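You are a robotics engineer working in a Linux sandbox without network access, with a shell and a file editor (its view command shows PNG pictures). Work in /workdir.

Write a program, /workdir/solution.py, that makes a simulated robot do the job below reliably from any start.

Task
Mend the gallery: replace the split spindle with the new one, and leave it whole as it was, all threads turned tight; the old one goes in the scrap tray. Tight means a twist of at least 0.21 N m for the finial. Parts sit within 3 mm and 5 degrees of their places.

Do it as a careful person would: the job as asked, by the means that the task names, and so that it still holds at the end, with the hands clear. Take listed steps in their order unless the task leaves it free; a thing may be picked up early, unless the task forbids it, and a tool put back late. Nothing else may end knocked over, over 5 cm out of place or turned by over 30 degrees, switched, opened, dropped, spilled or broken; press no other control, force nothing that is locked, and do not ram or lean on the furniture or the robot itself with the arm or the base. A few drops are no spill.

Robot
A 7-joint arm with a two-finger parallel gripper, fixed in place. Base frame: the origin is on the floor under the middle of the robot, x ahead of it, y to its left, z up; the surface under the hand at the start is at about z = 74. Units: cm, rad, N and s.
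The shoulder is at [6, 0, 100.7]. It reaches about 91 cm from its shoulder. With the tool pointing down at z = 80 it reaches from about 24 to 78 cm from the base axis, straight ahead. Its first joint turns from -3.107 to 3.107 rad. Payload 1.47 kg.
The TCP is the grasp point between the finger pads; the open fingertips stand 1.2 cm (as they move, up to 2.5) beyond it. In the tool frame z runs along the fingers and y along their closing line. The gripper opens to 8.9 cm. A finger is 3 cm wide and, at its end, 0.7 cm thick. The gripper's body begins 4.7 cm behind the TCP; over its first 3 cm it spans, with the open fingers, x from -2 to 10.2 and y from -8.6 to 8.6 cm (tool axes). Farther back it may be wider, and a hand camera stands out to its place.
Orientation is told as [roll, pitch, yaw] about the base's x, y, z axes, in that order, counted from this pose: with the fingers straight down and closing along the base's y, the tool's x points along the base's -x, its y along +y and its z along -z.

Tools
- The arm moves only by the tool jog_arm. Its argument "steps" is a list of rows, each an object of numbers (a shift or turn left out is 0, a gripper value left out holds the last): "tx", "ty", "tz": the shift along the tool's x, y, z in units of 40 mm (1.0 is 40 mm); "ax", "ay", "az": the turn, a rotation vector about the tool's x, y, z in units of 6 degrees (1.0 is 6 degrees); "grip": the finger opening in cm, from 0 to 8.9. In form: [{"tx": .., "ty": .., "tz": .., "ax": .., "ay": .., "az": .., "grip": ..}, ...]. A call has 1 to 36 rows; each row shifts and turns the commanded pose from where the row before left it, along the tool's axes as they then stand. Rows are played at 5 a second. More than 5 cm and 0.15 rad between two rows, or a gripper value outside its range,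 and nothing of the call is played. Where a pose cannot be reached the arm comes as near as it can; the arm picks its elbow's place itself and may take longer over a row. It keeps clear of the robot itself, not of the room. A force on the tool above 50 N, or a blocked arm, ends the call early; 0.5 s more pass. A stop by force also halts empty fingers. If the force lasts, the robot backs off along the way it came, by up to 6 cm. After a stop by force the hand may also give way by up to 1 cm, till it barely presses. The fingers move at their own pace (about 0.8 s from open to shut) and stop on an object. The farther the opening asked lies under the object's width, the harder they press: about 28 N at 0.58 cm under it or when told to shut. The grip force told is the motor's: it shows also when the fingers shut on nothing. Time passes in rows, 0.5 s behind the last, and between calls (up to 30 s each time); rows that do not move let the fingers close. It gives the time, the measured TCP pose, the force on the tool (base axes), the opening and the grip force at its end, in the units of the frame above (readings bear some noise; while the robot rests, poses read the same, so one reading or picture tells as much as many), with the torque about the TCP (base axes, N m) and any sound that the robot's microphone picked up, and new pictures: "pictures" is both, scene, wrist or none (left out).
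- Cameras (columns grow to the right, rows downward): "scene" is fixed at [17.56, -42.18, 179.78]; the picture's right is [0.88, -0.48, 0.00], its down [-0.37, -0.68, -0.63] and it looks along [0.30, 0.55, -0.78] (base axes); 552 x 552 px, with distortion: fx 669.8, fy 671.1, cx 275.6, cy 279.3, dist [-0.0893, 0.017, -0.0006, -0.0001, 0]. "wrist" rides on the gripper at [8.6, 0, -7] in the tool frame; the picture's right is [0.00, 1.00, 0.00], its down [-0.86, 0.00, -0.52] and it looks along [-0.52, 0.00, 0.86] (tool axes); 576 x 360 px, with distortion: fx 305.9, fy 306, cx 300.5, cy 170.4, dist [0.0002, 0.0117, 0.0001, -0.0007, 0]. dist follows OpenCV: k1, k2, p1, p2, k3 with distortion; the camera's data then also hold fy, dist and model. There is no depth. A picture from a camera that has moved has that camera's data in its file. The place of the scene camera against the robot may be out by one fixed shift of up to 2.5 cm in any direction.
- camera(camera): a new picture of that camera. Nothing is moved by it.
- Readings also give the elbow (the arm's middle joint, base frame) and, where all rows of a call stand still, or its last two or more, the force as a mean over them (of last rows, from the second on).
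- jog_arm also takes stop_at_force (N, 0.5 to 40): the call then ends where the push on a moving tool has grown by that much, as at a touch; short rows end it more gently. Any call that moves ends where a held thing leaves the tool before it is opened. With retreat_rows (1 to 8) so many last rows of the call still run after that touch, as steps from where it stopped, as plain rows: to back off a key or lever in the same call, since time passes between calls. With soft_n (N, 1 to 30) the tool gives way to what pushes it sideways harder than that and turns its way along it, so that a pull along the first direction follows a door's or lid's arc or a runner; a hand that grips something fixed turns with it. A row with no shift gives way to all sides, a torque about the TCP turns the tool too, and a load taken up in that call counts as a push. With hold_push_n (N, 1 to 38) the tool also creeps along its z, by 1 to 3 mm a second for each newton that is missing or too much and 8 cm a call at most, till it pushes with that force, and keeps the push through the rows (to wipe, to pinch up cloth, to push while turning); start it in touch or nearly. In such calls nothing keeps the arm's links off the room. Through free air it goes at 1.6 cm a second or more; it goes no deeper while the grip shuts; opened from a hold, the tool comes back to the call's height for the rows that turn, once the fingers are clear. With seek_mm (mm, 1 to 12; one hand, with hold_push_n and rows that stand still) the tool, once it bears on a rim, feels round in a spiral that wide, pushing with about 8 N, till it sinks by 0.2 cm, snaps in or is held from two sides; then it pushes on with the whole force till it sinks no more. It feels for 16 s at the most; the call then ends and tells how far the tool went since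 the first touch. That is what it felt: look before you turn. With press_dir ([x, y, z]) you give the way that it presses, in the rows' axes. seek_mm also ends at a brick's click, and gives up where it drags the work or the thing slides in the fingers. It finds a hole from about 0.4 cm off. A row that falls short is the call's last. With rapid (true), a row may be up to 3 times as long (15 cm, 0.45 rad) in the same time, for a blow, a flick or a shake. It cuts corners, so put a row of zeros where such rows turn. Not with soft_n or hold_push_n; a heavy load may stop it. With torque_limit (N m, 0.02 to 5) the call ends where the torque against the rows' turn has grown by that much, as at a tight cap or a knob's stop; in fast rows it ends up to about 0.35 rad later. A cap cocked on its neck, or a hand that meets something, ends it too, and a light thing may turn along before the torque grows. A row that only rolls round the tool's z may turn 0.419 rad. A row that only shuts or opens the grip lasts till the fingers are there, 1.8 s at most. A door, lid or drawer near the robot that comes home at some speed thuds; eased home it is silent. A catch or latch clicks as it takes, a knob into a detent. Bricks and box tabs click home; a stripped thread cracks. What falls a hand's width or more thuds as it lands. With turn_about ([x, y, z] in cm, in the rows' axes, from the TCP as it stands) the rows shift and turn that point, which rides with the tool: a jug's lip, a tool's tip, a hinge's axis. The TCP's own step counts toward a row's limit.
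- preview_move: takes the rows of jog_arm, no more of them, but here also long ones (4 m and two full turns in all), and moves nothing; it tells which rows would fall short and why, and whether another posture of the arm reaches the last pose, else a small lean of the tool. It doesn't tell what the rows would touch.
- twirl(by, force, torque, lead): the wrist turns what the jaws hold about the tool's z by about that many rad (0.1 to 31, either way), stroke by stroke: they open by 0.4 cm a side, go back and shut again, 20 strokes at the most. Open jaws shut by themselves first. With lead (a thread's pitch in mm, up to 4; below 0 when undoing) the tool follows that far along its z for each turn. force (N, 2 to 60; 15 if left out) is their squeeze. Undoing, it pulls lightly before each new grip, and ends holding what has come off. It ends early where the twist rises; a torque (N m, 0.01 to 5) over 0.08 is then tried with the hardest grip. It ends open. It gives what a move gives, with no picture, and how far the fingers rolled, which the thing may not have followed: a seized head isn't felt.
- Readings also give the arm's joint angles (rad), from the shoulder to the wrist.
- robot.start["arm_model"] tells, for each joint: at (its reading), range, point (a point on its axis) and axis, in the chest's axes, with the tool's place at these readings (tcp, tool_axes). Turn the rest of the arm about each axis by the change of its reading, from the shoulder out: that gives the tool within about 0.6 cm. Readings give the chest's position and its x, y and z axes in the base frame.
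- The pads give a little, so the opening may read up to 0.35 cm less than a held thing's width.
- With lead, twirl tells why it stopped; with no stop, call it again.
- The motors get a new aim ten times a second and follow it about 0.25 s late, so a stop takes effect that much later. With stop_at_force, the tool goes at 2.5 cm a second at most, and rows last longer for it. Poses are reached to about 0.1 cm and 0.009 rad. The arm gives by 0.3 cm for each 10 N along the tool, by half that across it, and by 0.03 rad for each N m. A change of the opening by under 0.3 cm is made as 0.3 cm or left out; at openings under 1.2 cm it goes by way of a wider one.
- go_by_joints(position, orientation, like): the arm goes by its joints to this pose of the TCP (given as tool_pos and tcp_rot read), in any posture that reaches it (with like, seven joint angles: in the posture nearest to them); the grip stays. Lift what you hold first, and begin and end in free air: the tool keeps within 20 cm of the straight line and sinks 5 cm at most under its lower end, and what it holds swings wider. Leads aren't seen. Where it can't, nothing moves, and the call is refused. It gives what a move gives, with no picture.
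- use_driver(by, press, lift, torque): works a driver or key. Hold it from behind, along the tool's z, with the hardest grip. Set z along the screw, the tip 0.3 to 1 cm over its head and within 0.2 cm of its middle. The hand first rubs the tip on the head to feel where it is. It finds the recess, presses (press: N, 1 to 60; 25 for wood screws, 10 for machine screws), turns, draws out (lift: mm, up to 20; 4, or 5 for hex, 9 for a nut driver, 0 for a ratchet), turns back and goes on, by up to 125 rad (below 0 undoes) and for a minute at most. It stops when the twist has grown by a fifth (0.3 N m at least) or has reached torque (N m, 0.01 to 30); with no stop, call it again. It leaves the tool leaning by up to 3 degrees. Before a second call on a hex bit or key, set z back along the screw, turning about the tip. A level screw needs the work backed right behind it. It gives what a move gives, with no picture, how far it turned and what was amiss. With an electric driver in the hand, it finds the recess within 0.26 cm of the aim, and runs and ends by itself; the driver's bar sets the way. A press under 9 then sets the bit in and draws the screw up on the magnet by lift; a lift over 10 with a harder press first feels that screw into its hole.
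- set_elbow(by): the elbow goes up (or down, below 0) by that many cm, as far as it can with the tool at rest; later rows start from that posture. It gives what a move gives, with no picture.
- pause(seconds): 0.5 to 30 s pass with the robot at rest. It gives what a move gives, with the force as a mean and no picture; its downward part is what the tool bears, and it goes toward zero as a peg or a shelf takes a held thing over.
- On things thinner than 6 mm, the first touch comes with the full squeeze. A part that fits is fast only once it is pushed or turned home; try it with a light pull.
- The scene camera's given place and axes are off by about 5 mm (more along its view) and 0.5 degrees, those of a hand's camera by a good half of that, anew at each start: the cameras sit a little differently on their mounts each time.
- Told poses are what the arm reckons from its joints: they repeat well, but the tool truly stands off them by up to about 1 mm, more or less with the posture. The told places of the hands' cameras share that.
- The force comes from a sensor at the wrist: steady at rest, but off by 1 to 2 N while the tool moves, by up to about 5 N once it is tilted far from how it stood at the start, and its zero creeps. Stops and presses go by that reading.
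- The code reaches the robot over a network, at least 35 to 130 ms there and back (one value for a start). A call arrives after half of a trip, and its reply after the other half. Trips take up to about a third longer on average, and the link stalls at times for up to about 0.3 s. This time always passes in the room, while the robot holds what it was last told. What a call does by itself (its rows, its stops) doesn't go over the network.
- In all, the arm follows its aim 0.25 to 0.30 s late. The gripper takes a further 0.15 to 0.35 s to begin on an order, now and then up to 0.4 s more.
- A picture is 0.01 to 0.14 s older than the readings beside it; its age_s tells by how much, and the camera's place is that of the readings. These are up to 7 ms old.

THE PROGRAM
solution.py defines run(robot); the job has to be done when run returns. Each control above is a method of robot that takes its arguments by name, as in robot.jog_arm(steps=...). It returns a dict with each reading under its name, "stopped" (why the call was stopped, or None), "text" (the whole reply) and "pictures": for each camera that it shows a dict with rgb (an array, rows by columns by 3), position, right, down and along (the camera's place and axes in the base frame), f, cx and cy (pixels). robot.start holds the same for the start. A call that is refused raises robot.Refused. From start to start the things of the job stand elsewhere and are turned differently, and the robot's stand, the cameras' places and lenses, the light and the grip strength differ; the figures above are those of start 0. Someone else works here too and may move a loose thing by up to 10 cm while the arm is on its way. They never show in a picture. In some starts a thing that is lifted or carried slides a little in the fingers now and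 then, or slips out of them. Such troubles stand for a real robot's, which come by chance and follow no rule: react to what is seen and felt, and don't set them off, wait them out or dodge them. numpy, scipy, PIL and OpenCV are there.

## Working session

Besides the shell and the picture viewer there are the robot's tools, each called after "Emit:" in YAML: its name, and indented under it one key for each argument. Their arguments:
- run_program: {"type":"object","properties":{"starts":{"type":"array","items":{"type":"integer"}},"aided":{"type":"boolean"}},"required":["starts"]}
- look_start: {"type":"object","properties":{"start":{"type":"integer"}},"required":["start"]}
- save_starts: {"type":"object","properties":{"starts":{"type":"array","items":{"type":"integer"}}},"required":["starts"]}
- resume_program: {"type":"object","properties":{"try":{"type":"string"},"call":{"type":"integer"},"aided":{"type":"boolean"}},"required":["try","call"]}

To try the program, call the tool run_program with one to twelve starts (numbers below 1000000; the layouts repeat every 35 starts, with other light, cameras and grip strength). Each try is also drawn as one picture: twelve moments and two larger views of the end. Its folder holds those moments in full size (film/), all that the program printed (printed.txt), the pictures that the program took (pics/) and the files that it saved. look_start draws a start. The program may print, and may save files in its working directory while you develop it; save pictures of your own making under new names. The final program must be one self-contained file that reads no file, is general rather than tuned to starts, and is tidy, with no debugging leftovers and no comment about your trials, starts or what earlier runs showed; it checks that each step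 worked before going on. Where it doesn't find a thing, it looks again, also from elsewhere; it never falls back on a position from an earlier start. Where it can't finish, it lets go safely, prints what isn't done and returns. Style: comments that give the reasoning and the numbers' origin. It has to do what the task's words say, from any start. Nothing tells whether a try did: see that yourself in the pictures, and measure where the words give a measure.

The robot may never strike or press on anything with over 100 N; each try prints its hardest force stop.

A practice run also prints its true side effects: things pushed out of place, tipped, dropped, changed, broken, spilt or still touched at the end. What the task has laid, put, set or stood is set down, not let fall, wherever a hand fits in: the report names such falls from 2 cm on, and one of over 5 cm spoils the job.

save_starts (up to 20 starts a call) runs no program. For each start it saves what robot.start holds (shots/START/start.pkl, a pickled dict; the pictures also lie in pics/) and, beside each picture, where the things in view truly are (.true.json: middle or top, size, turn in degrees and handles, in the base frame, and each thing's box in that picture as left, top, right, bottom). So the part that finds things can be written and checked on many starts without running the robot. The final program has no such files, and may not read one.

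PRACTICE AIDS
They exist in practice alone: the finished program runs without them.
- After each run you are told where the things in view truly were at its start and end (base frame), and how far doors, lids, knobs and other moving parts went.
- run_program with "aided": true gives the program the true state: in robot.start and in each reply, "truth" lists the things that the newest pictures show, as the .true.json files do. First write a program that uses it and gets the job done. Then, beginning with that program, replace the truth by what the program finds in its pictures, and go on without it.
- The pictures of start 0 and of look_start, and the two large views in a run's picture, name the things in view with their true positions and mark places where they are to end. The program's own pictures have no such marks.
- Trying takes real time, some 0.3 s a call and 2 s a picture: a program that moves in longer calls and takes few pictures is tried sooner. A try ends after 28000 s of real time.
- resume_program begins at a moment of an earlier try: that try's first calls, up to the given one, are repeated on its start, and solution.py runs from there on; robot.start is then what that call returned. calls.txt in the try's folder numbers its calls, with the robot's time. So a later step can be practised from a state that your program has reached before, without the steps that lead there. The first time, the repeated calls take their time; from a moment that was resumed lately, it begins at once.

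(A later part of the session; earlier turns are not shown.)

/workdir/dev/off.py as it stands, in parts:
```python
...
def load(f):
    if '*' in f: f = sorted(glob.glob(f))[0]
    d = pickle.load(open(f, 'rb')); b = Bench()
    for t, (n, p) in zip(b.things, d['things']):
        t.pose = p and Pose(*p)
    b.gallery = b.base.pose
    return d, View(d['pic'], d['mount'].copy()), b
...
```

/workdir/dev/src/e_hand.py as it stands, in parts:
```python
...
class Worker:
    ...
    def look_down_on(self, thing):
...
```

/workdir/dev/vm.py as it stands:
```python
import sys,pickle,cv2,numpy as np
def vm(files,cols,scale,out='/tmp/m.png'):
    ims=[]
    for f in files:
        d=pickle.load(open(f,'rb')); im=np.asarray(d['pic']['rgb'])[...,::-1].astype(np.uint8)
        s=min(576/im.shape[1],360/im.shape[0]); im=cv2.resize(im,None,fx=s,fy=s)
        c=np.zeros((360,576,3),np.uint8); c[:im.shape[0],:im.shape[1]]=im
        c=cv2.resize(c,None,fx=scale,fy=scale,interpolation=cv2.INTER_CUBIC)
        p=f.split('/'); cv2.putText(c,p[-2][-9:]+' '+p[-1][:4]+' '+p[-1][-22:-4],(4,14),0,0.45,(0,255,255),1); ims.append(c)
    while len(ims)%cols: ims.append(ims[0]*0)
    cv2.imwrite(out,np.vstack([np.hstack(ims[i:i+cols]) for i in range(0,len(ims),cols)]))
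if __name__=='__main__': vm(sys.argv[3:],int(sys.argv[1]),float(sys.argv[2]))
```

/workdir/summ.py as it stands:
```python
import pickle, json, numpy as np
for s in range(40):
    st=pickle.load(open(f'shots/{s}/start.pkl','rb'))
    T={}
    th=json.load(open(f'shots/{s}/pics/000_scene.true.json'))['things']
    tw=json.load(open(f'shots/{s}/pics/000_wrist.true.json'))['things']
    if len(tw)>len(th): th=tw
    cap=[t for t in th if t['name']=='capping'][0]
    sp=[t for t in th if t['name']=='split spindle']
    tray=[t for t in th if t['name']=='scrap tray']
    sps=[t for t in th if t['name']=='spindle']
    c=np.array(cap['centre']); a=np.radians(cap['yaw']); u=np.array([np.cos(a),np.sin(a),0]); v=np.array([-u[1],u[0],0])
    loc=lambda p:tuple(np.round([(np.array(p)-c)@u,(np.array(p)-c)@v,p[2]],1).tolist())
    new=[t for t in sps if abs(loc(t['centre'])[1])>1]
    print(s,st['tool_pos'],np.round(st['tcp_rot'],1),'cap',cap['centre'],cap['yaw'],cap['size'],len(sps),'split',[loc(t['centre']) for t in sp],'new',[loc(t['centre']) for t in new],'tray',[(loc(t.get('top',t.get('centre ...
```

Emit:
run_program:
  starts: [24,26,28,29,1011,2027,3008,4024,5001,6018,7033,8014]
  aided: true

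```text
start 24: the program ran to its end; ended at 1014 s after 502 calls; force stops 0; side effects: none; picture: runs/029_start24/film.png
truly, at the start (base frame, cm): spindle middle [63.0, 41.0, 78.5], turned -90.0 degrees; spindle middle [63.0, 36.0, 78.5], turned -90.0 degrees; spindle middle [63.0, 31.0, 78.5], turned -90.0 degrees; spindle middle [71.4, 49.5, 78.7], turned -125.0 degrees; spindle middle [63.0, 21.0, 78.5], turned -90.0 degrees; top rail middle [63.0, 31.0, 82.0], turned -90.0 degrees; capping middle [63.0, 31.0, 83.2], turned -90.0 degrees; finial middle [63.0, 46.0, 85.7], turned -90.0 degrees; finial middle [63.0, 16.0, 85.7], turned -90.0 degrees; split spindle middle [63.0, 26.0, 78.5], turned -90.0 degrees; scrap tray top [67.0, 1.0, 74.4], turned -90.0 degrees
truly, at the end (base frame, cm): spindle middle [63.0, 41.0, 78.5], turned -90.0 degrees; spindle middle [63.0, 36.0, 78.5], turned -90.0 degrees; spindle middle [63.0, 31.0, 78.5], turned -90.0 degrees; spindle middle [63.0, 26.0, 78.5], turned -165.0 degrees; spindle middle [63.0, 21.0, 78.5], turned -90.0 degrees; top rail middle [62.9, 31.0, 82.0], turned -90.0 degrees; capping middle [63.0, 31.0, 83.2], turned -90.0 degrees; finial middle [63.0, 46.0, 85.7], turned 8.0 degrees; finial middle [63.0, 16.0, 85.7], turned 23.0 degrees; split spindle middle [65.5, 0.8, 75.3], turned -93.0 degrees; scrap tray top [67.1, 1.0, 74.4], turned -90.0 degrees; spindle block middle [71.4, 49.5, 75.2], turned -120.0 degrees; scrap tray middle [67.1, 1.0, 75.7], turned -90.0 degrees
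TEXT 161 374.800 ['stopped in row 8: the held thing left the tool; the commanded pose is now the measured one']
Mishap: the capping has slipped out of the fingers.

start 26: the program ran to its end; ended at 776 s after 430 calls; force stops 0; side effects: none; picture: runs/029_start26/film.png
truly, at the start (base frame, cm): spindle middle [48.0, 46.0, 78.5], turned -90.0 degrees; spindle middle [48.0, 41.0, 78.5], turned -90.0 degrees; spindle middle [48.0, 36.0, 78.5], turned -90.0 degrees; spindle middle [36.2, 52.1, 78.7], turned -68.0 degrees; spindle middle [48.0, 26.0, 78.5], turned -90.0 degrees; top rail middle [48.0, 36.0, 82.0], turned -90.0 degrees; capping middle [48.0, 36.0, 83.2], turned -90.0 degrees; finial middle [48.0, 51.0, 85.7], turned -90.0 degrees; finial middle [48.0, 21.0, 85.7], turned -90.0 degrees; split spindle middle [48.0, 31.0, 78.5], turned -90.0 degrees; scrap tray top [52.0, 6.0, 74.4], turned -90.0 degrees; scrap tray middle [52.0, 6.0, 75.7], turned -90.0 degrees
truly, at the end (base frame, cm): spindle middle [48.0, 46.0, 78.5], turned -90.0 degrees; spindle middle [48.0, 41.0, 78.5], turned -90.0 degrees; spindle middle [48.0, 36.0, 78.5], turned -90.0 degrees; spindle middle [48.0, 31.0, 78.5], turned -129.0 degrees; spindle middle [48.0, 26.0, 78.5], turned -90.0 degrees; capping middle [48.0, 36.1, 83.2], turned -90.0 degrees; finial middle [48.0, 51.0, 85.7], turned 47.0 degrees; finial middle [48.0, 21.0, 85.7], turned 49.0 degrees; split spindle middle [50.4, 6.0, 75.3], turned -90.0 degrees; scrap tray top [52.0, 6.0, 74.4], turned -90.0 degrees; spindle block middle [36.1, 52.1, 75.2], turned -63.0 degrees; scrap tray middle [52.0, 6.0, 75.7], turned -90.0 degrees

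start 28: the program ran to its end; ended at 1006 s after 495 calls; force stops 0; side effects: none; picture: runs/029_start28/film.png
truly, at the start (base frame, cm): spindle middle [68.0, 31.0, 78.5], turned -90.0 degrees; spindle middle [68.0, 26.0, 78.5], turned -90.0 degrees; spindle middle [68.0, 21.0, 78.5], turned -90.0 degrees; spindle middle [63.8, 47.8, 78.7], turned -100.0 degrees; spindle middle [68.0, 11.0, 78.5], turned -90.0 degrees; top rail middle [68.0, 21.0, 82.0], turned -90.0 degrees; capping middle [68.0, 21.0, 83.2], turned -90.0 degrees; finial middle [68.0, 36.0, 85.7], turned -90.0 degrees; finial middle [68.0, 6.0, 85.7], turned -90.0 degrees; split spindle middle [68.0, 16.0, 78.5], turned -90.0 degrees; scrap tray top [72.0, -9.0, 74.4], turned -90.0 degrees
truly, at the end (base frame, cm): spindle middle [68.0, 31.0, 78.5], turned -90.0 degrees; spindle middle [68.0, 26.0, 78.5], turned -90.0 degrees; spindle middle [68.0, 21.0, 78.5], turned -90.0 degrees; spindle middle [68.0, 16.0, 78.5], turned -139.0 degrees; spindle middle [68.0, 11.0, 78.5], turned -90.0 degrees; capping middle [68.0, 21.0, 83.2], turned -90.0 degrees; finial middle [68.0, 36.0, 85.7], turned 11.0 degrees; finial middle [68.0, 6.0, 85.7], turned 32.0 degrees; split spindle middle [70.3, -9.0, 75.3], turned -90.0 degrees; scrap tray top [72.0, -9.0, 74.4], turned -90.0 degrees; spindle block middle [63.8, 47.8, 75.2], turned -95.0 degrees; scrap tray middle [72.0, -9.0, 75.7], turned -90.0 degrees; leaflet middle [96.4, 21.6, 87.3], turned -109.0 degrees

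start 29: the program ran to its end; ended at 789 s after 408 calls; force stops 0; side effects: none; picture: runs/029_start29/film.png
truly, at the start (base frame, cm): spindle middle [58.0, 41.0, 78.5], turned -90.0 degrees; spindle middle [58.0, 36.0, 78.5], turned -90.0 degrees; spindle middle [58.0, 31.0, 78.5], turned -90.0 degrees; spindle middle [46.0, 50.6, 78.7], turned -85.0 degrees; spindle middle [58.0, 21.0, 78.5], turned -90.0 degrees; top rail middle [58.0, 31.0, 82.0], turned -90.0 degrees; capping middle [58.0, 31.0, 83.2], turned -90.0 degrees; finial middle [58.0, 46.0, 85.7], turned -90.0 degrees; finial middle [58.0, 16.0, 85.7], turned -90.0 degrees; split spindle middle [58.0, 26.0, 78.5], turned -90.0 degrees; scrap tray top [62.0, 1.0, 74.4], turned -90.0 degrees; scrap tray middle [62.0, 1.0, 75.7], turned -90.0 degrees
truly, at the end (base frame, cm): spindle middle [58.0, 41.0, 78.5], turned -90.0 degrees; spindle middle [58.0, 36.0, 78.5], turned -90.0 degrees; spindle middle [58.0, 31.0, 78.5], turned -90.0 degrees; spindle middle [58.0, 26.0, 78.5], turned -136.0 degrees; spindle middle [58.0, 21.0, 78.5], turned -90.0 degrees; top rail middle [58.0, 31.0, 82.0], turned -90.0 degrees; capping middle [58.1, 31.0, 83.2], turned -90.0 degrees; finial middle [58.0, 46.0, 85.7], turned 27.0 degrees; finial middle [58.0, 16.0, 85.7], turned 28.0 degrees; split spindle middle [60.3, 0.9, 75.3], turned -90.0 degrees; scrap tray top [62.1, 1.0, 74.4], turned -90.0 degrees; spindle block middle [46.0, 50.6, 75.2], turned -80.0 degrees; scrap tray middle [62.1, 1.0, 75.7], turned -90.0 degrees; leaflet middle [88.0, 28.2, 87.3], turned -96.0 degrees

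start 1011: the program ran to its end; ended at 249 s after 141 calls; force stops 0; side effects: none; picture: runs/029_start1011/film.png
truly, at the start (base frame, cm): spindle middle [53.0, 36.0, 78.5], turned -90.0 degrees; spindle middle [53.0, 31.0, 78.5], turned -90.0 degrees; spindle middle [53.0, 26.0, 78.5], turned -90.0 degrees; spindle middle [45.9, 52.4, 78.7], turned -57.0 degrees; spindle middle [53.0, 16.0, 78.5], turned -90.0 degrees; top rail middle [53.0, 26.0, 82.0], turned -90.0 degrees; capping middle [53.0, 26.0, 83.2], turned -90.0 degrees; finial middle [53.0, 41.0, 85.7], turned -90.0 degrees; finial middle [53.0, 11.0, 85.7], turned -90.0 degrees; split spindle middle [53.0, 21.0, 78.5], turned -90.0 degrees; scrap tray top [57.0, -4.0, 74.4], turned -90.0 degrees; spindle block middle [45.9, 52.4, 75.2], turned -52.0 degrees
truly, at the end (base frame, cm): spindle middle [53.0, 36.0, 78.5], turned -90.0 degrees; spindle middle [53.0, 31.0, 78.5], turned -90.0 degrees; spindle middle [53.0, 26.0, 78.5], turned -90.0 degrees; spindle middle [45.9, 52.4, 78.7], turned -57.0 degrees; spindle middle [53.0, 16.0, 78.5], turned -90.0 degrees; top rail middle [53.0, 26.0, 82.0], turned -90.0 degrees; capping middle [53.0, 26.0, 83.2], turned -90.0 degrees; finial middle [53.0, 41.0, 85.7], turned -90.0 degrees; finial middle [53.0, 11.0, 85.7], turned -90.0 degrees; split spindle middle [53.0, 21.0, 78.5], turned -90.0 degrees; scrap tray middle [57.0, -4.0, 75.7], turned -90.0 degrees; leaflet middle [81.0, 29.1, 87.3], turned -75.0 degrees
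Mishap: the gallery does not look as expected.
Mishap: the gallery does not look as expected.
Mishap: the gallery does not look as expected.
Mishap: the gallery does not look as expected.
Mishap: the gallery does not look as expected.
Mishap: the gallery does not look as expected.
Mishap: the gallery does not look as expected.
Not done, as the gallery does not look as expected: find the gallery; take off the first finial; take off the second finial; take off the capping; take off the top rail; put the split spindle in the scrap tray; fit the new spindle; put on the top rail; put on the capping; screw on the first finial; screw on the second finial; see the gallery whole.

start 2027: the program ran to its end; ended at 810 s after 445 calls; force stops 0; side effects: none; picture: runs/029_start2027/film.png
truly, at the start (base frame, cm): spindle middle [48.0, 31.0, 78.5], turned -90.0 degrees; spindle middle [48.0, 26.0, 78.5], turned -90.0 degrees; spindle middle [48.0, 21.0, 78.5], turned -90.0 degrees; spindle middle [40.8, 46.2, 78.7], turned -130.0 degrees; spindle middle [48.0, 11.0, 78.5], turned -90.0 degrees; top rail middle [48.0, 21.0, 82.0], turned -90.0 degrees; capping middle [48.0, 21.0, 83.2], turned -90.0 degrees; finial middle [48.0, 36.0, 85.7], turned -90.0 degrees; finial middle [48.0, 6.0, 85.7], turned -90.0 degrees; split spindle middle [48.0, 16.0, 78.5], turned -90.0 degrees; scrap tray top [52.0, -9.0, 74.4], turned -90.0 degrees
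truly, at the end (base frame, cm): spindle middle [48.0, 31.0, 78.5], turned -90.0 degrees; spindle middle [48.0, 26.0, 78.5], turned -90.0 degrees; spindle middle [48.0, 21.0, 78.5], turned -90.0 degrees; spindle middle [48.0, 16.0, 78.5], turned 180.0 degrees; spindle middle [48.0, 11.0, 78.5], turned -90.0 degrees; capping middle [48.1, 21.1, 83.2], turned -90.0 degrees; finial middle [48.0, 36.0, 85.7], turned 49.0 degrees; finial middle [48.0, 6.0, 85.7], turned 53.0 degrees; split spindle middle [52.1, -9.2, 75.3], turned -90.0 degrees; scrap tray top [52.0, -9.0, 74.4], turned -90.0 degrees; spindle block middle [40.8, 46.2, 75.2], turned -125.0 degrees; scrap tray middle [52.0, -9.0, 75.7], turned -90.0 degrees; leaflet middle [76.2, 30.2, 87.3], turned -104.0 degrees
DROP split spindle [48.5   6.89 89.94]
Mishap: the split spindle has slipped out of the fingers.
TEXT 262 486.200 ['stopped in row 4: the held thing left the tool; the commanded pose is now the measured one']
Mishap: the capping has slipped out of the fingers.

start 3008: the program ran to its end; ended at 776 s after 495 calls; force stops 0; side effects: none; picture: runs/029_start3008/film.png
truly, at the start (base frame, cm): spindle middle [58.0, 36.0, 78.5], turned -90.0 degrees; spindle middle [58.0, 31.0, 78.5], turned -90.0 degrees; spindle middle [58.0, 26.0, 78.5], turned -90.0 degrees; spindle middle [50.3, 44.1, 78.7], turned -126.0 degrees; spindle middle [58.0, 16.0, 78.5], turned -90.0 degrees; top rail middle [58.0, 26.0, 82.0], turned -90.0 degrees; capping middle [58.0, 26.0, 83.2], turned -90.0 degrees; finial middle [58.0, 41.0, 85.7], turned -90.0 degrees; finial middle [58.0, 11.0, 85.7], turned -90.0 degrees; split spindle middle [58.0, 21.0, 78.5], turned -90.0 degrees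; scrap tray top [62.0, -4.0, 74.4], turned -90.0 degrees
truly, at the end (base frame, cm): spindle middle [58.0, 36.0, 78.5], turned -91.0 degrees; spindle middle [58.0, 31.0, 78.5], turned -91.0 degrees; spindle middle [58.0, 26.0, 78.5], turned -90.0 degrees; spindle middle [54.9, 33.4, 77.1], turned 70.0 degrees; spindle middle [58.0, 16.0, 78.5], turned -90.0 degrees; top rail middle [48.0, 20.0, 74.6], turned -91.0 degrees; capping middle [40.1, 20.1, 74.6], turned -91.0 degrees; finial middle [38.1, 43.1, 75.9], turned -87.0 degrees; finial middle [46.9, -3.1, 75.9], turned -117.0 degrees; split spindle middle [60.7, -4.1, 75.3], turned -90.0 degrees; scrap tray top [62.1, -4.0, 74.4], turned -90.0 degrees; scrap tray middle [62.1, -4.0, 75.7], turned -90.0 degrees
DROP new spindle [51.65 39.73 89.44]
Mishap: the new spindle has slipped out of the fingers.
Mishap: the new spindle does not stay where it was seen.
Mishap: the new spindle does not stay where it was seen.
Mishap: the new spindle is not to be seen on the table.
Mishap: the new spindle does not stay where it was seen.
Mishap: the new spindle does not stay where it was seen.
Mishap: the new spindle is not to be seen on the table.
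Not done, as the new spindle is not to be seen on the table: fit the new spindle; put on the top rail; put on the capping; screw on the first finial; screw on the second finial; see the gallery whole.

start 4024: the program ran to its end; ended at 579 s after 320 calls; force stops 0; side effects: none; picture: runs/029_start4024/film.png
truly, at the start (base frame, cm): spindle middle [58.0, 31.0, 78.5], turned -90.0 degrees; spindle middle [58.0, 26.0, 78.5], turned -90.0 degrees; spindle middle [58.0, 21.0, 78.5], turned -90.0 degrees; spindle middle [50.5, 37.4, 78.7], turned -84.0 degrees; spindle middle [58.0, 11.0, 78.5], turned -90.0 degrees; top rail middle [58.0, 21.0, 82.0], turned -90.0 degrees; capping middle [58.0, 21.0, 83.2], turned -90.0 degrees; finial middle [58.0, 36.0, 85.7], turned -90.0 degrees; finial middle [58.0, 6.0, 85.7], turned -90.0 degrees; split spindle middle [58.0, 16.0, 78.5], turned -90.0 degrees; scrap tray top [62.0, -9.0, 74.4], turned -90.0 degrees
truly, at the end (base frame, cm): spindle middle [58.0, 31.0, 78.5], turned -90.0 degrees; spindle middle [58.0, 26.0, 78.5], turned -90.0 degrees; spindle middle [58.0, 21.0, 78.5], turned -90.0 degrees; spindle middle [58.0, 16.0, 78.5], turned -125.0 degrees; spindle middle [58.0, 11.0, 78.5], turned -90.0 degrees; top rail middle [57.9, 21.1, 82.0], turned -90.0 degrees; capping middle [53.2, 19.5, 76.9], turned -90.0 degrees; finial middle [43.0, 46.0, 75.9], turned -84.0 degrees; finial middle [46.8, -8.0, 75.9], turned -118.0 degrees; split spindle middle [60.3, -8.9, 75.3], turned -90.0 degrees; scrap tray top [62.1, -9.0, 74.4], turned -90.0 degrees; spindle block middle [50.4, 37.5, 75.2], turned -79.0 degrees; scrap tray middle [62.1, -9.0, 75.7], turned -90.0 degrees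; leaflet middle [83.8, 33.2, 87.3], turned -81.0 degrees
TEXT 123 265.700 ['heard: thud']
DROP capping [53.41 19.49 90.44]
Mishap: the capping has slipped out of the fingers.
Mishap: the hand cannot get at the capping.
Mishap: the hand cannot get at the capping.
Mishap: the hand cannot get at the capping.
Mishap: the hand cannot get at the capping.
Mishap: the hand cannot get at the capping.
Mishap: the hand cannot get at the capping.
Mishap: the hand cannot get at the capping.
Not done, as the hand cannot get at the capping: put on the capping; screw on the first finial; screw on the second finial; see the gallery whole.

start 5001: the program ran to its end; ended at 864 s after 473 calls; force stops 0; side effects: none; picture: runs/029_start5001/film.png
truly, at the start (base frame, cm): spindle middle [53.0, 36.0, 78.5], turned -90.0 degrees; spindle middle [53.0, 31.0, 78.5], turned -90.0 degrees; spindle middle [53.0, 26.0, 78.5], turned -90.0 degrees; spindle middle [45.9, 52.4, 78.7], turned -57.0 degrees; spindle middle [53.0, 16.0, 78.5], turned -90.0 degrees; top rail middle [53.0, 26.0, 82.0], turned -90.0 degrees; capping middle [53.0, 26.0, 83.2], turned -90.0 degrees; finial middle [53.0, 41.0, 85.7], turned -90.0 degrees; finial middle [53.0, 11.0, 85.7], turned -90.0 degrees; split spindle middle [53.0, 21.0, 78.5], turned -90.0 degrees; scrap tray top [57.0, -4.0, 74.4], turned -90.0 degrees; scrap tray middle [57.0, -4.0, 75.7], turned -90.0 degrees
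truly, at the end (base frame, cm): spindle middle [53.0, 36.0, 78.5], turned -90.0 degrees; spindle middle [53.0, 31.0, 78.5], turned -90.0 degrees; spindle middle [53.0, 26.0, 78.5], turned -90.0 degrees; spindle middle [53.0, 21.0, 78.5], turned -110.0 degrees; spindle middle [53.0, 16.0, 78.5], turned -90.0 degrees; top rail middle [53.0, 25.9, 82.0], turned -90.0 degrees; capping middle [53.1, 25.9, 83.2], turned -90.0 degrees; finial middle [53.0, 41.0, 85.7], turned 28.0 degrees; finial middle [53.0, 11.0, 85.7], turned 30.0 degrees; split spindle middle [55.1, -4.0, 75.3], turned -90.0 degrees; scrap tray top [57.0, -4.0, 74.4], turned -90.0 degrees; spindle block middle [45.9, 52.4, 75.2], turned -52.0 degrees; scrap tray middle [57.0, -4.0, 75.7], turned -90.0 degrees; leaflet middle [81.0, 29.1, 87.3], turned -75.0 degrees
DROP top rail [49.81 23.94 90.12]
Mishap: the top rail has slipped out of the fingers.
Mishap: the top rail lay too close to something.
Mishap: the fingers met something over the capping.

start 6018: the program ran to its end; ended at 831 s after 462 calls; force stops 0; side effects: none; picture: runs/029_start6018/film.png
truly, at the start (base frame, cm): spindle middle [58.0, 36.0, 78.5], turned -90.0 degrees; spindle middle [58.0, 31.0, 78.5], turned -90.0 degrees; spindle middle [58.0, 26.0, 78.5], turned -90.0 degrees; spindle middle [50.3, 44.1, 78.7], turned -126.0 degrees; spindle middle [58.0, 16.0, 78.5], turned -90.0 degrees; top rail middle [58.0, 26.0, 82.0], turned -90.0 degrees; capping middle [58.0, 26.0, 83.2], turned -90.0 degrees; finial middle [58.0, 41.0, 85.7], turned -90.0 degrees; finial middle [58.0, 11.0, 85.7], turned -90.0 degrees; split spindle middle [58.0, 21.0, 78.5], turned -90.0 degrees; scrap tray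 top [62.0, -4.0, 74.4], turned -90.0 degrees; spindle block middle [50.3, 44.1, 75.2], turned -121.0 degrees
truly, at the end (base frame, cm): spindle middle [58.0, 36.0, 78.5], turned -90.0 degrees; spindle middle [58.0, 31.0, 78.5], turned -90.0 degrees; spindle middle [58.0, 26.0, 78.5], turned -90.0 degrees; spindle middle [58.0, 21.0, 78.5], turned -171.0 degrees; spindle middle [58.0, 16.0, 78.5], turned -90.0 degrees; capping middle [58.1, 25.9, 83.2], turned -90.0 degrees; finial middle [58.0, 41.0, 85.7], turned 28.0 degrees; finial middle [58.0, 11.0, 85.7], turned -124.0 degrees; split spindle middle [60.9, -4.1, 75.3], turned -90.0 degrees; scrap tray top [62.0, -4.0, 74.4], turned -90.0 degrees; spindle block middle [50.3, 44.1, 75.2], turned -121.0 degrees; leaflet middle [82.9, 36.0, 87.3], turned -81.0 degrees; scrap tray middle [62.0, -4.0, 75.7], turned -90.0 degrees
TEXT 264 492.400 ['heard: thud']
DROP finial [50.3   1.   90.27]
Mishap: the finial has slipped out of the fingers.
Mishap: the finial has to be gripped another way.

start 7033: the program ran to its end; ended at 1030 s after 584 calls; force stops 0; side effects: none; picture: runs/029_start7033/film.png
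truly, at the start (base frame, cm): spindle middle [58.0, 36.0, 78.5], turned -90.0 degrees; spindle middle [58.0, 31.0, 78.5], turned -90.0 degrees; spindle middle [58.0, 26.0, 78.5], turned -90.0 degrees; spindle middle [50.3, 44.1, 78.7], turned -126.0 degrees; spindle middle [58.0, 16.0, 78.5], turned -90.0 degrees; top rail middle [58.0, 26.0, 82.0], turned -90.0 degrees; capping middle [58.0, 26.0, 83.2], turned -90.0 degrees; finial middle [58.0, 41.0, 85.7], turned -90.0 degrees; finial middle [58.0, 11.0, 85.7], turned -90.0 degrees; split spindle middle [58.0, 21.0, 78.5], turned -90.0 degrees; scrap tray top [62.0, -4.0, 74.4], turned -90.0 degrees; scrap tray middle [62.0, -4.0, 75.7], turned -90.0 degrees
truly, at the end (base frame, cm): spindle middle [58.0, 36.0, 78.5], turned -90.0 degrees; spindle middle [58.0, 31.0, 78.5], turned -90.0 degrees; spindle middle [58.0, 26.0, 78.5], turned -90.0 degrees; spindle middle [58.0, 21.0, 78.5], turned -172.0 degrees; spindle middle [58.0, 16.0, 78.5], turned -90.0 degrees; top rail middle [58.0, 26.0, 82.0], turned -90.0 degrees; capping middle [58.1, 25.9, 83.2], turned -90.0 degrees; finial middle [58.0, 41.0, 85.7], turned 95.0 degrees; finial middle [58.0, 11.0, 85.7], turned 51.0 degrees; split spindle middle [60.5, -4.1, 75.3], turned -90.0 degrees; scrap tray top [62.1, -4.0, 74.4], turned -90.0 degrees; spindle block middle [50.3, 44.1, 75.2], turned -121.0 degrees; leaflet middle [82.9, 36.0, 87.3], turned -81.0 degrees; scrap tray middle [62.1, -4.0, 75.7], turned -90.0 degrees
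DROP finial [54.68 41.35 90.99]
Mishap: the finial has slipped out of the fingers.
Mishap: the finial has to be gripped another way.
Mishap: the finial does not stay where it was seen.
Mishap: the finial does not stay where it was seen.
Mishap: the finial has to be gripped another way.

start 8014: the program ran to its end; ended at 608 s after 334 calls; force stops 0; side effects: none; picture: runs/029_start8014/film.png
truly, at the start (base frame, cm): spindle middle [58.0, 31.0, 78.5], turned -90.0 degrees; spindle middle [58.0, 26.0, 78.5], turned -90.0 degrees; spindle middle [58.0, 21.0, 78.5], turned -90.0 degrees; spindle middle [50.5, 37.4, 78.7], turned -84.0 degrees; spindle middle [58.0, 11.0, 78.5], turned -90.0 degrees; top rail middle [58.0, 21.0, 82.0], turned -90.0 degrees; capping middle [58.0, 21.0, 83.2], turned -90.0 degrees; finial middle [58.0, 36.0, 85.7], turned -90.0 degrees; finial middle [58.0, 6.0, 85.7], turned -90.0 degrees; split spindle middle [58.0, 16.0, 78.5], turned -90.0 degrees; scrap tray top [62.0, -9.0, 74.4], turned -90.0 degrees; scrap tray middle [62.0, -9.0, 75.7], turned -90.0 degrees
truly, at the end (base frame, cm): spindle middle [58.0, 31.0, 78.5], turned -90.0 degrees; spindle middle [58.0, 26.0, 78.5], turned -90.0 degrees; spindle middle [58.0, 21.0, 78.5], turned -90.0 degrees; spindle middle [58.0, 16.0, 78.5], turned -125.0 degrees; spindle middle [58.0, 11.0, 78.5], turned -90.0 degrees; top rail middle [58.0, 21.0, 82.0], turned -90.0 degrees; capping middle [53.6, 19.5, 76.9], turned -94.0 degrees; finial middle [43.1, 46.0, 75.9], turned -83.0 degrees; finial middle [47.0, -8.0, 75.9], turned -116.0 degrees; split spindle middle [60.3, -9.0, 75.3], turned -90.0 degrees; scrap tray top [62.1, -9.0,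 74.4], turned -90.0 degrees; spindle block middle [50.4, 37.4, 75.2], turned -79.0 degrees; leaflet middle [83.8, 33.2, 87.3], turned -81.0 degrees; scrap tray middle [62.1, -9.0, 75.7], turned -90.0 degrees
TEXT 239 474.100 ['heard: thud']
DROP capping [54.1  19.79 90.22]
Mishap: the capping has slipped out of the fingers.
Mishap: the hand cannot get at the capping.
Mishap: the hand cannot get at the capping.
Mishap: the hand cannot get at the capping.
Mishap: the hand cannot get at the capping.
Mishap: the hand cannot get at the capping.
Mishap: the hand cannot get at the capping.
Not done, as the hand cannot get at the capping: put on the capping; screw on the first finial; screw on the second finial; see the gallery whole.
```

```bash
cd /workdir/dev; python3 summ.py 029 | cut -c1-220 | awk '!/hand cannot get at the capping|does not look as/' | head -90; python3 vm.py 3 0.9 ../runs/029_start1011/v00[0-5]*.pkl
```

```text
start24 U 
    TEXT 161 374.800 ['stopped in row 8: the held thing left the tool; the commanded pose is now the measured one'] 
    [HAND remove/lift #162 capping -0.06 -0.08 3.12 tilt 0/1] 
    MISHAP 162 375.900 the capping has slipped out of the fingers [63.03 31.02 88.43] fit:s0.02 0.00 put:s0.10 -0.11 put:s0.09 -0.09 scr:s0.07 T0.34@-0.01/41>23 scr:s0.10 T0.28@0.01/21>8
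start26 U U U fit:s-0.03 -0.00 put:s0.13 -0.12 put:s0.12 -0.14 scr:s0.09 T0.30@0.03/50>49 scr:s0.09 T0.29@0.02/48>47
start28 U fit:s-0.03 0.01 put:s0.09 -0.11 put:s0.10 -0.12 scr:s-0.12 T0.33@-0.02/34>32 scr:s0.10 T0.31@-0.03/14>11
start29 U U fit:s-0.02 0.02 put:s0.09 -0.09 put:s0.12 -0.11 scr:s0.08 T0.34@-0.02/47>28 scr:s0.10 T0.30@-0.02/47>27
start1011 U 
start2027 U U 
    [HAND scrap/lift #161 split 10.45 2.70 13.93 tilt 86/22] 
    [HAND scrap/lift #162 split 10.74 2.90 14.07 tilt 92/22] 
    DROP split spindle [48.5   6.89 89.94] 
    MISHAP 162 330.000 the split spindle has slipped out of the fingers [48.5   6.89 89.94] fit:s0.01 0.17 put:s0.10 -0.11 
    TEXT 262 486.200 ['stopped in row 4: the held thing left the tool; the commanded pose is now the measured one'] 
    [HAND put_on/sound #262 capping 0.20 0.18 9.04 tilt 0/0] 
    MISHAP 262 486.200 the capping has slipped out of the fingers [30.06 14.83 85.68] put:s0.09 -0.08 scr:s0.10 seek(-0.1,0.1,-0.7) T0.39@0.04/58>53 scr:s0.10 T0.38@0.04/67>49
start3008 U U 
    [HAND fit_spare/sound #180 new 2.83 6.78 8.15 tilt 0/0] 
    DROP new spindle [51.65 39.73 89.44] 
    MISHAP 181 354.600 the new spindle has slipped out of the fingers [51.65 39.73 89.44] 
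    SPOT new spindle [50.91 40.34 77.9 ] err [-3.99  6.94  0.8 ] yaw 49.900 (70.0, 92) agree 0.867 
    SPOT new spindle [50.87 41.23 77.9 ] err [-4.03  7.83  0.8 ] yaw 49.600 (70.0, 92) agree 0.875 
    SPOT new spindle [50.92 41.05 77.9 ] err [-3.98  7.65  0.8 ] yaw 49.500 (70.0, 92) agree 1.000 
    SPOT new spindle [50.89 41.32 77.9 ] err [-7.11  5.32 -0.6 ] yaw 49.500 (-91.0, 0) agree 0.920 
    SPOT new spindle [50.9 41.4 77.9] err [-7.1  5.4 -0.6] yaw 49.400 (-91.0, 0) agree 0.944 
    SPOT new spindle [50.95 41.11 77.9 ] err [-3.95  7.71  0.8 ] yaw 49.500 (70.0, 92) agree 1.000 
    SPOT new spindle [50.91 41.37 77.9 ] err [-7.09  5.37 -0.6 ] yaw 49.300 (-91.0, 0) agree 0.857 
    MISHAP 229 415.200 the new spindle does not stay where it was seen [50.91 41.33 86.24] 
    SPOT new spindle [50.95 41.41 77.9 ] err [-7.05  5.41 -0.6 ] yaw 49.500 (-91.0, 0) agree 0.889 
    SPOT new spindle [50.94 41.46 77.9 ] err [-7.06  5.46 -0.6 ] yaw 49.900 (-91.0, 0) agree 0.842 
    SPOT new spindle [50.94 41.44 77.9 ] err [-7.06  5.44 -0.6 ] yaw 50.200 (-91.0, 0) agree 0.895 
    SPOT new spindle [50.93 41.44 77.9 ] err [-7.07  5.44 -0.6 ] yaw 50.300 (-91.0, 0) agree 0.900 
    SPOT new spindle [50.94 41.45 77.9 ] err [-7.06  5.45 -0.6 ] yaw 50.600 (-91.0, 0) agree 0.889 
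    MISHAP 274 475.000 the new spindle does not stay where it was seen [50.97 41.48 86.2 ] U 
    SPOT new spindle [50.94 41.44 77.9 ] err [-7.06  5.44 -0.6 ] yaw 50.900 (-91.0, 0) agree 0.895 
    SPOT new spindle [50.92 41.13 77.9 ] err [-3.98  7.73  0.8 ] yaw 51.000 (70.0, 92) agree 1.000 
    MISHAP 330 552.300 the new spindle is not to be seen on the table [ 46.64 -20.44 101.59] 
    SPOT new spindle [50.91 41.36 77.9 ] err [-7.09  5.36 -0.6 ] yaw 50.700 (-91.0, 0) agree 0.818 
    SPOT new spindle [50.9 41.4 77.9] err [-7.1  5.4 -0.6] yaw 50.300 (-91.0, 0) agree 0.842 
    SPOT new spindle [50.91 41.44 77.9 ] err [-7.09  5.44 -0.6 ] yaw 50.600 (-91.0, 0) agree 0.895 
    SPOT new spindle [50.9  41.13 77.9 ] err [-4.    7.73  0.8 ] yaw 50.600 (70.0, 92) agree 1.000 
    SPOT new spindle [50.9  41.36 77.9 ] err [-7.1   5.36 -0.6 ] yaw 50.500 (-91.0, 0) agree 0.810 
    SPOT new spindle [50.9  41.42 77.9 ] err [-7.1   5.42 -0.6 ] yaw 50.800 (-91.0, 0) agree 0.895 
    MISHAP 381 620.400 the new spindle does not stay where it was seen [50.89 41.42 86.21] U 
    SPOT new spindle [50.91 41.43 77.9 ] err [-7.09  5.43 -0.6 ] yaw 51.500 (-91.0, 0) agree 0.882 
    SPOT new spindle [50.93 41.44 77.9 ] err [-7.07  5.44 -0.6 ] yaw 51.600 (-91.0, 0) agree 0.842 
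    SPOT new spindle [50.94 41.46 77.9 ] err [-7.06  5.46 -0.6 ] yaw 52.000 (-91.0, 0) agree 0.833 
    SPOT new spindle [50.93 41.43 77.9 ] err [-7.07  5.43 -0.6 ] yaw 52.800 (-91.0, 0) agree 0.842 
    SPOT new spindle [50.91 41.46 77.9 ] err [-7.09  5.46 -0.6 ] yaw 53.400 (-91.0, 0) agree 0.833 
    MISHAP 428 686.200 the new spindle does not stay where it was seen [50.91 41.47 86.25] 
    SPOT new spindle [50.92 41.41 77.9 ] err [-7.08  5.41 -0.6 ] yaw 54.200 (-91.0, 0) agree 0.842 
    SPOT new spindle [50.93 41.42 77.9 ] err [-7.07  5.42 -0.6 ] yaw 55.100 (-91.0, 0) agree 0.882 
    SPOT new spindle [50.93 41.42 77.9 ] err [-7.07  5.42 -0.6 ] yaw 54.900 (-91.0, 0) agree 0.842 
    SPOT new spindle [50.87 41.12 77.9 ] err [-4.03  7.72  0.8 ] yaw 54.600 (70.0, 92) agree 0.941 
    MISHAP 494 774.900 the new spindle is not to be seen on the table [ 46.58 -20.45 101.58]
start4024 U 
    TEXT 123 265.700 ['heard: thud'] 
    [HAND remove/park #123 capping -0.11 -0.22 11.53 tilt 0/0] 
    DROP capping [53.41 19.49 90.44] 
    MISHAP 124 267.200 the capping has slipped out of the fingers [53.41 19.49 90.44] 
    SPOT capping [52.98 17.82 74.57] err [-0.22 -1.58 -2.33] yaw 90.400 (-90.0, 0) agree 0.942 U fit:s-0.03 0.02 put:s0.09 -0.10 
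    SPOT capping [53.03 18.01 74.57] err [-0.17 -1.49 -2.33] yaw 90.400 (-90.0, 0) agree 1.000 
    SPOT capping [52.99 18.01 74.57] err [-0.21 -1.49 -2.33] yaw 90.400 (-90.0, 0) agree 0.993 
    SPOT capping [52.99 18.01 74.57] err [-0.21 -1.49 -2.33] yaw 90.400 (-90.0, 0) agree 0.993 
    SPOT capping [53.02 18.   74.57] err [-0.18 -1.5  -2.33] yaw 90.400 (-90.0, 0) agree 0.993 
    SPOT capping [52.98 18.01 74.57] err [-0.22 -1.49 -2.33] yaw 90.400 (-90.0, 0) agree 0.955 
    SPOT capping [53.   18.03 74.57] err [-0.2  -1.47 -2.33] yaw 90.400 (-90.0, 0) agree 0.955 
    SPOT capping [53.   18.01 74.57] err [-0.2  -1.49 -2.33] yaw 90.300 (-90.0, 0) agree 0.955 
    SPOT capping [53.02 18.   74.57] err [-0.18 -1.5  -2.33] yaw 90.400 (-90.0, 0) agree 0.993 
    SPOT capping [53.02 18.   74.57] err [-0.18 -1.5  -2.33] yaw 90.400 (-90.0, 0) agree 1.000 
    SPOT capping [53.   18.02 74.57] err [-0.2  -1.48 -2.33] yaw 90.400 (-90.0, 0) agree 0.987 
    SPOT capping [53.   18.02 74.57] err [-0.2  -1.48 -2.33] yaw 90.400 (-90.0, 0) agree 0.967 
    SPOT capping [52.99 18.   74.57] err [-0.21 -1.5  -2.33] yaw 90.400 (-90.0, 0) agree 0.967 
start5001 U U fit:s-0.01 0.00 
    [HAND put_on/sound #213 top 0.48 -4.07 13.47 tilt 180/0] 
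    DROP top rail [49.81 23.94 90.12] 
    MISHAP 214 416.300 the top rail has slipped out of the fingers [49.81 23.94 90.12] U 
    DRAG [43.6   8.98 82.39] 
    MISHAP 233 444.700 the top rail lay too close to something [43.6   8.98 82.39] put:s0.10 -0.10 
    MISHAP 288 532.900 the fingers met something over the capping [34.89 19.84 82.21] put:s0.11 -0.09 scr:s0.12 T0.32@-0.01/48>30 scr:s0.09 T0.28@-0.02/48>28
start6018 U U fit:s-0.02 0.01 put:s0.12 -0.13 put:s0.12 -0.10 
    TEXT 264 492.400 ['heard: thud'] 
    [HAND screw_on/sound #264 finial 4.05 -9.04 14.00 tilt 97/0] 
    [HAND screw_on/sound #265 finial 5.88 -9.22 14.20 tilt 88/0] 
    DROP finial [50.3   1.   90.27] 
    MISHAP 265 493.900 the finial has slipped out of the fingers [50.3   1.   90.27] 
    MISHAP 283 517.000 the finial has to be gripped another way [49.09 10.53 78.41] U scr:s0.09 seek(-0.1,-0.1,-0.6) T0.37@-0.02/-111>-124 scr:s0.09 seek(-0.2,-0.0,-0.7) T0.36@-0.01/47>28
start7033 U 
    [HAND remove/park #105 finial 9.67 -3.17 14.83 tilt 87/0] 
    [HAND remove/park #106 finial 11.46 -0.85 14.93 tilt 88/0] 
```

View /tmp/m.png

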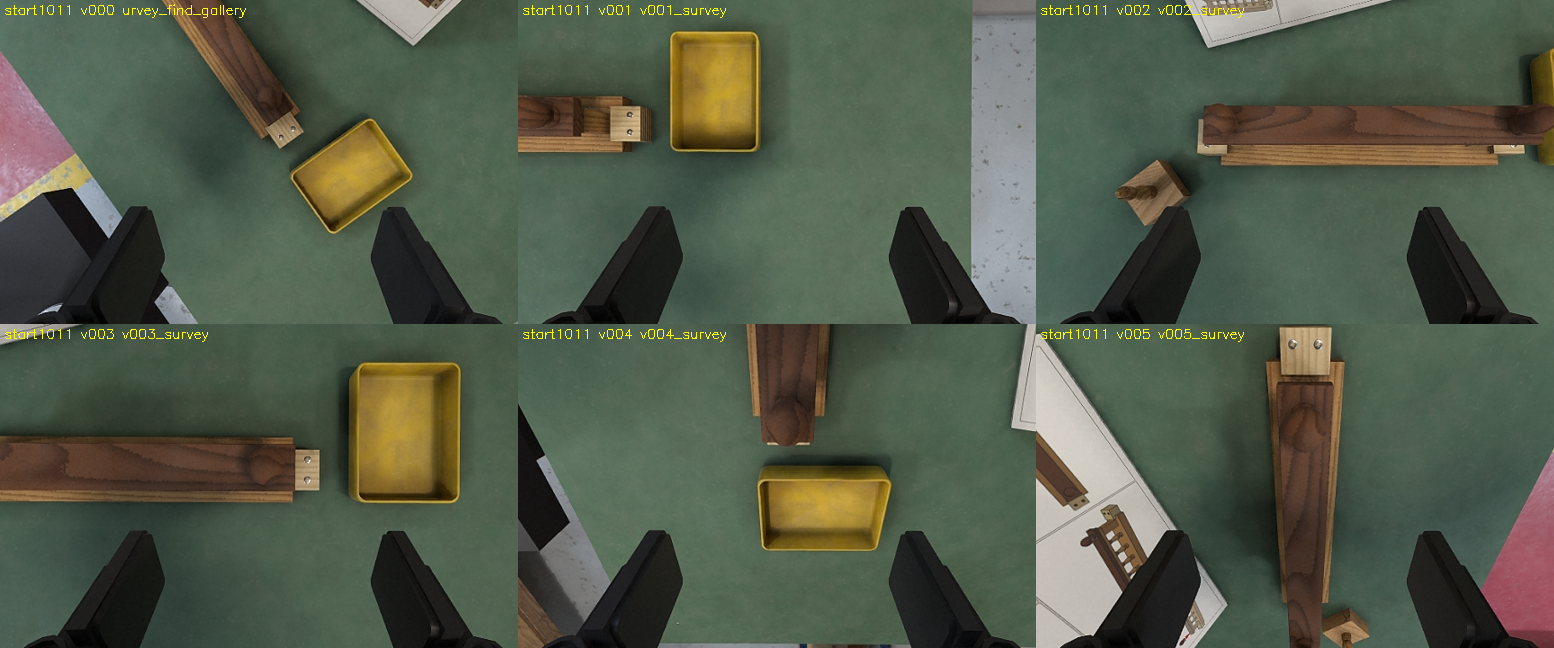

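```bash
cd /workdir/runs; ls 029_start1011/pics | head -4; grep -E 'SPOT|MISHAP|DROP|GRIPPED' 029_start7033/log.txt | cut -c1-130 | sed -n '1,200p' | grep -v -E 'tray|block|rail|capping|spindle' | head -40; python3 - <<'E'
import cv2,numpy as np,pickle,glob
ims=[]
for f in sorted(glob.glob('029_start1011/pics/000*.png')):
    im=cv2.imread(f); s=min(576/im.shape[1],360/im.shape[0]); im=cv2.resize(im,None,fx=s,fy=s); c=np.zeros((360,576,3),np.uint8); c[:im.shape[0],:im.shape[1]]=im; ims.append(c)
while len(ims)<2: ims.append(np.zeros((360,576,3),np.uint8))
for pat,k in (('029_start3008/v*fit_spare*.pkl',-1),('029_start4024/v*look_down_on.pkl',-1),('029_start8014/v*plank*look_down_on.pkl',-1),('029_start5001/v*plank*look_down_on.pkl',1)):
    fs=sorted(glob.glob(pat)); 
    if '3008' in pat: fs=[f for f in sorted(glob.glob('029_start3008/v*look_down_on.pkl'))][4:5]; k=0
    if '4024' in pat: fs=sorted(glob.glob('029_start4024/v*plank*look_down_on.pkl'))
    ims.append(pickle.load(open(fs[k],'rb'))['pic']['rgb'][...,::-1].astype(np.uint8))
cv2.imwrite('/tmp/m.png',np.vstack([np.hstack(ims[:3]),np.hstack(ims[3:6])]))
E
```

```text
000_scene.json
000_scene.png
000_wrist.json
000_wrist.png
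GRIPPED finial 0 ([58.0, 11.0, 85.7], -90.0, 0)
GRIPPED finial 0 ([58.0, 41.0, 85.7], -90.0, 0)
DROP finial [54.68 41.35 90.99]
MISHAP 106 228.800 the finial has slipped out of the fingers [54.68 41.35 90.99]
SPOT finial not seen
SPOT finial [43.7  44.38 75.44] err [ 0.1  -0.02  0.14] yaw 12.400 (108.0, 88) agree 0.938
SPOT finial [43.67 44.46 75.44] err [0.07 0.06 0.14] yaw 20.100 (108.0, 88) agree 0.820
SPOT finial [47.29 -2.97 76.02] err [0.19 0.03 0.12] yaw 38.900 (-118.0, 0) agree 1.000
SPOT finial [47.29 -2.95 76.02] err [0.19 0.05 0.12] yaw 36.900 (-118.0, 0) agree 1.000
GRIPPED finial 0 ([47.1, -3.0, 76.0], -118.0, 0)
SPOT finial [43.68 44.52 75.44] err [0.08 0.12 0.14] yaw 20.200 (108.0, 88) agree 0.836
SPOT finial [43.64 44.52 75.44] err [0.04 0.12 0.14] yaw 21.600 (108.0, 88) agree 0.972
GRIPPED finial 79 ([43.6, 44.4, 75.3], 108.0, 88)
MISHAP 346 641.100 the finial has to be gripped another way [43.83 44.54 78.44]
SPOT finial [39.05 49.14 75.44] err [0.05 0.14 0.14] yaw 146.600 (-127.0, 88) agree 0.845
SPOT finial not seen
SPOT finial [39.04 49.13 75.44] err [0.04 0.13 0.14] yaw 146.300 (-127.0, 88) agree 0.803
SPOT finial not seen
SPOT finial [39.05 49.14 75.44] err [0.05 0.14 0.14] yaw 146.900 (-127.0, 88) agree 0.803
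SPOT finial not seen
SPOT finial not seen
SPOT finial [39.14 49.03 75.44] err [0.14 0.03 0.14] yaw 146.600 (-127.0, 88) agree 1.000
SPOT finial not seen
SPOT finial [39.11 49.02 75.44] err [0.11 0.02 0.14] yaw 145.500 (-127.0, 88) agree 0.917
SPOT finial [39.07 49.13 75.44] err [0.07 0.13 0.14] yaw 146.400 (-127.0, 88) agree 0.806
SPOT finial not seen
MISHAP 387 711.700 the finial does not stay where it was seen [37.91 49.88 82.53]
SPOT finial not seen
SPOT finial [39.14 49.04 75.44] err [0.14 0.04 0.14] yaw 146.000 (-127.0, 88) agree 1.000
SPOT finial [39.05 49.12 75.44] err [0.05 0.12 0.14] yaw 146.600 (-127.0, 88) agree 0.839
SPOT finial not seen
SPOT finial [39.12 49.02 75.44] err [0.12 0.02 0.14] yaw 146.200 (-127.0, 88) agree 1.000
SPOT finial [39.04 49.13 75.44] err [0.04 0.13 0.14] yaw 146.400 (-127.0, 88) agree 0.810
SPOT finial not seen
SPOT finial not seen
SPOT finial [39.11 49.01 75.44] err [0.11 0.01 0.14] yaw 146.000 (-127.0, 88) agree 1.000
SPOT finial [39.04 49.13 75.44] err [0.04 0.13 0.14] yaw 146.300 (-127.0, 88) agree 0.820
SPOT finial not seen
SPOT finial [39.04 49.14 75.44] err [0.04 0.14 0.14] yaw 147.100 (-127.0, 88) agree 0.803
SPOT finial not seen
```

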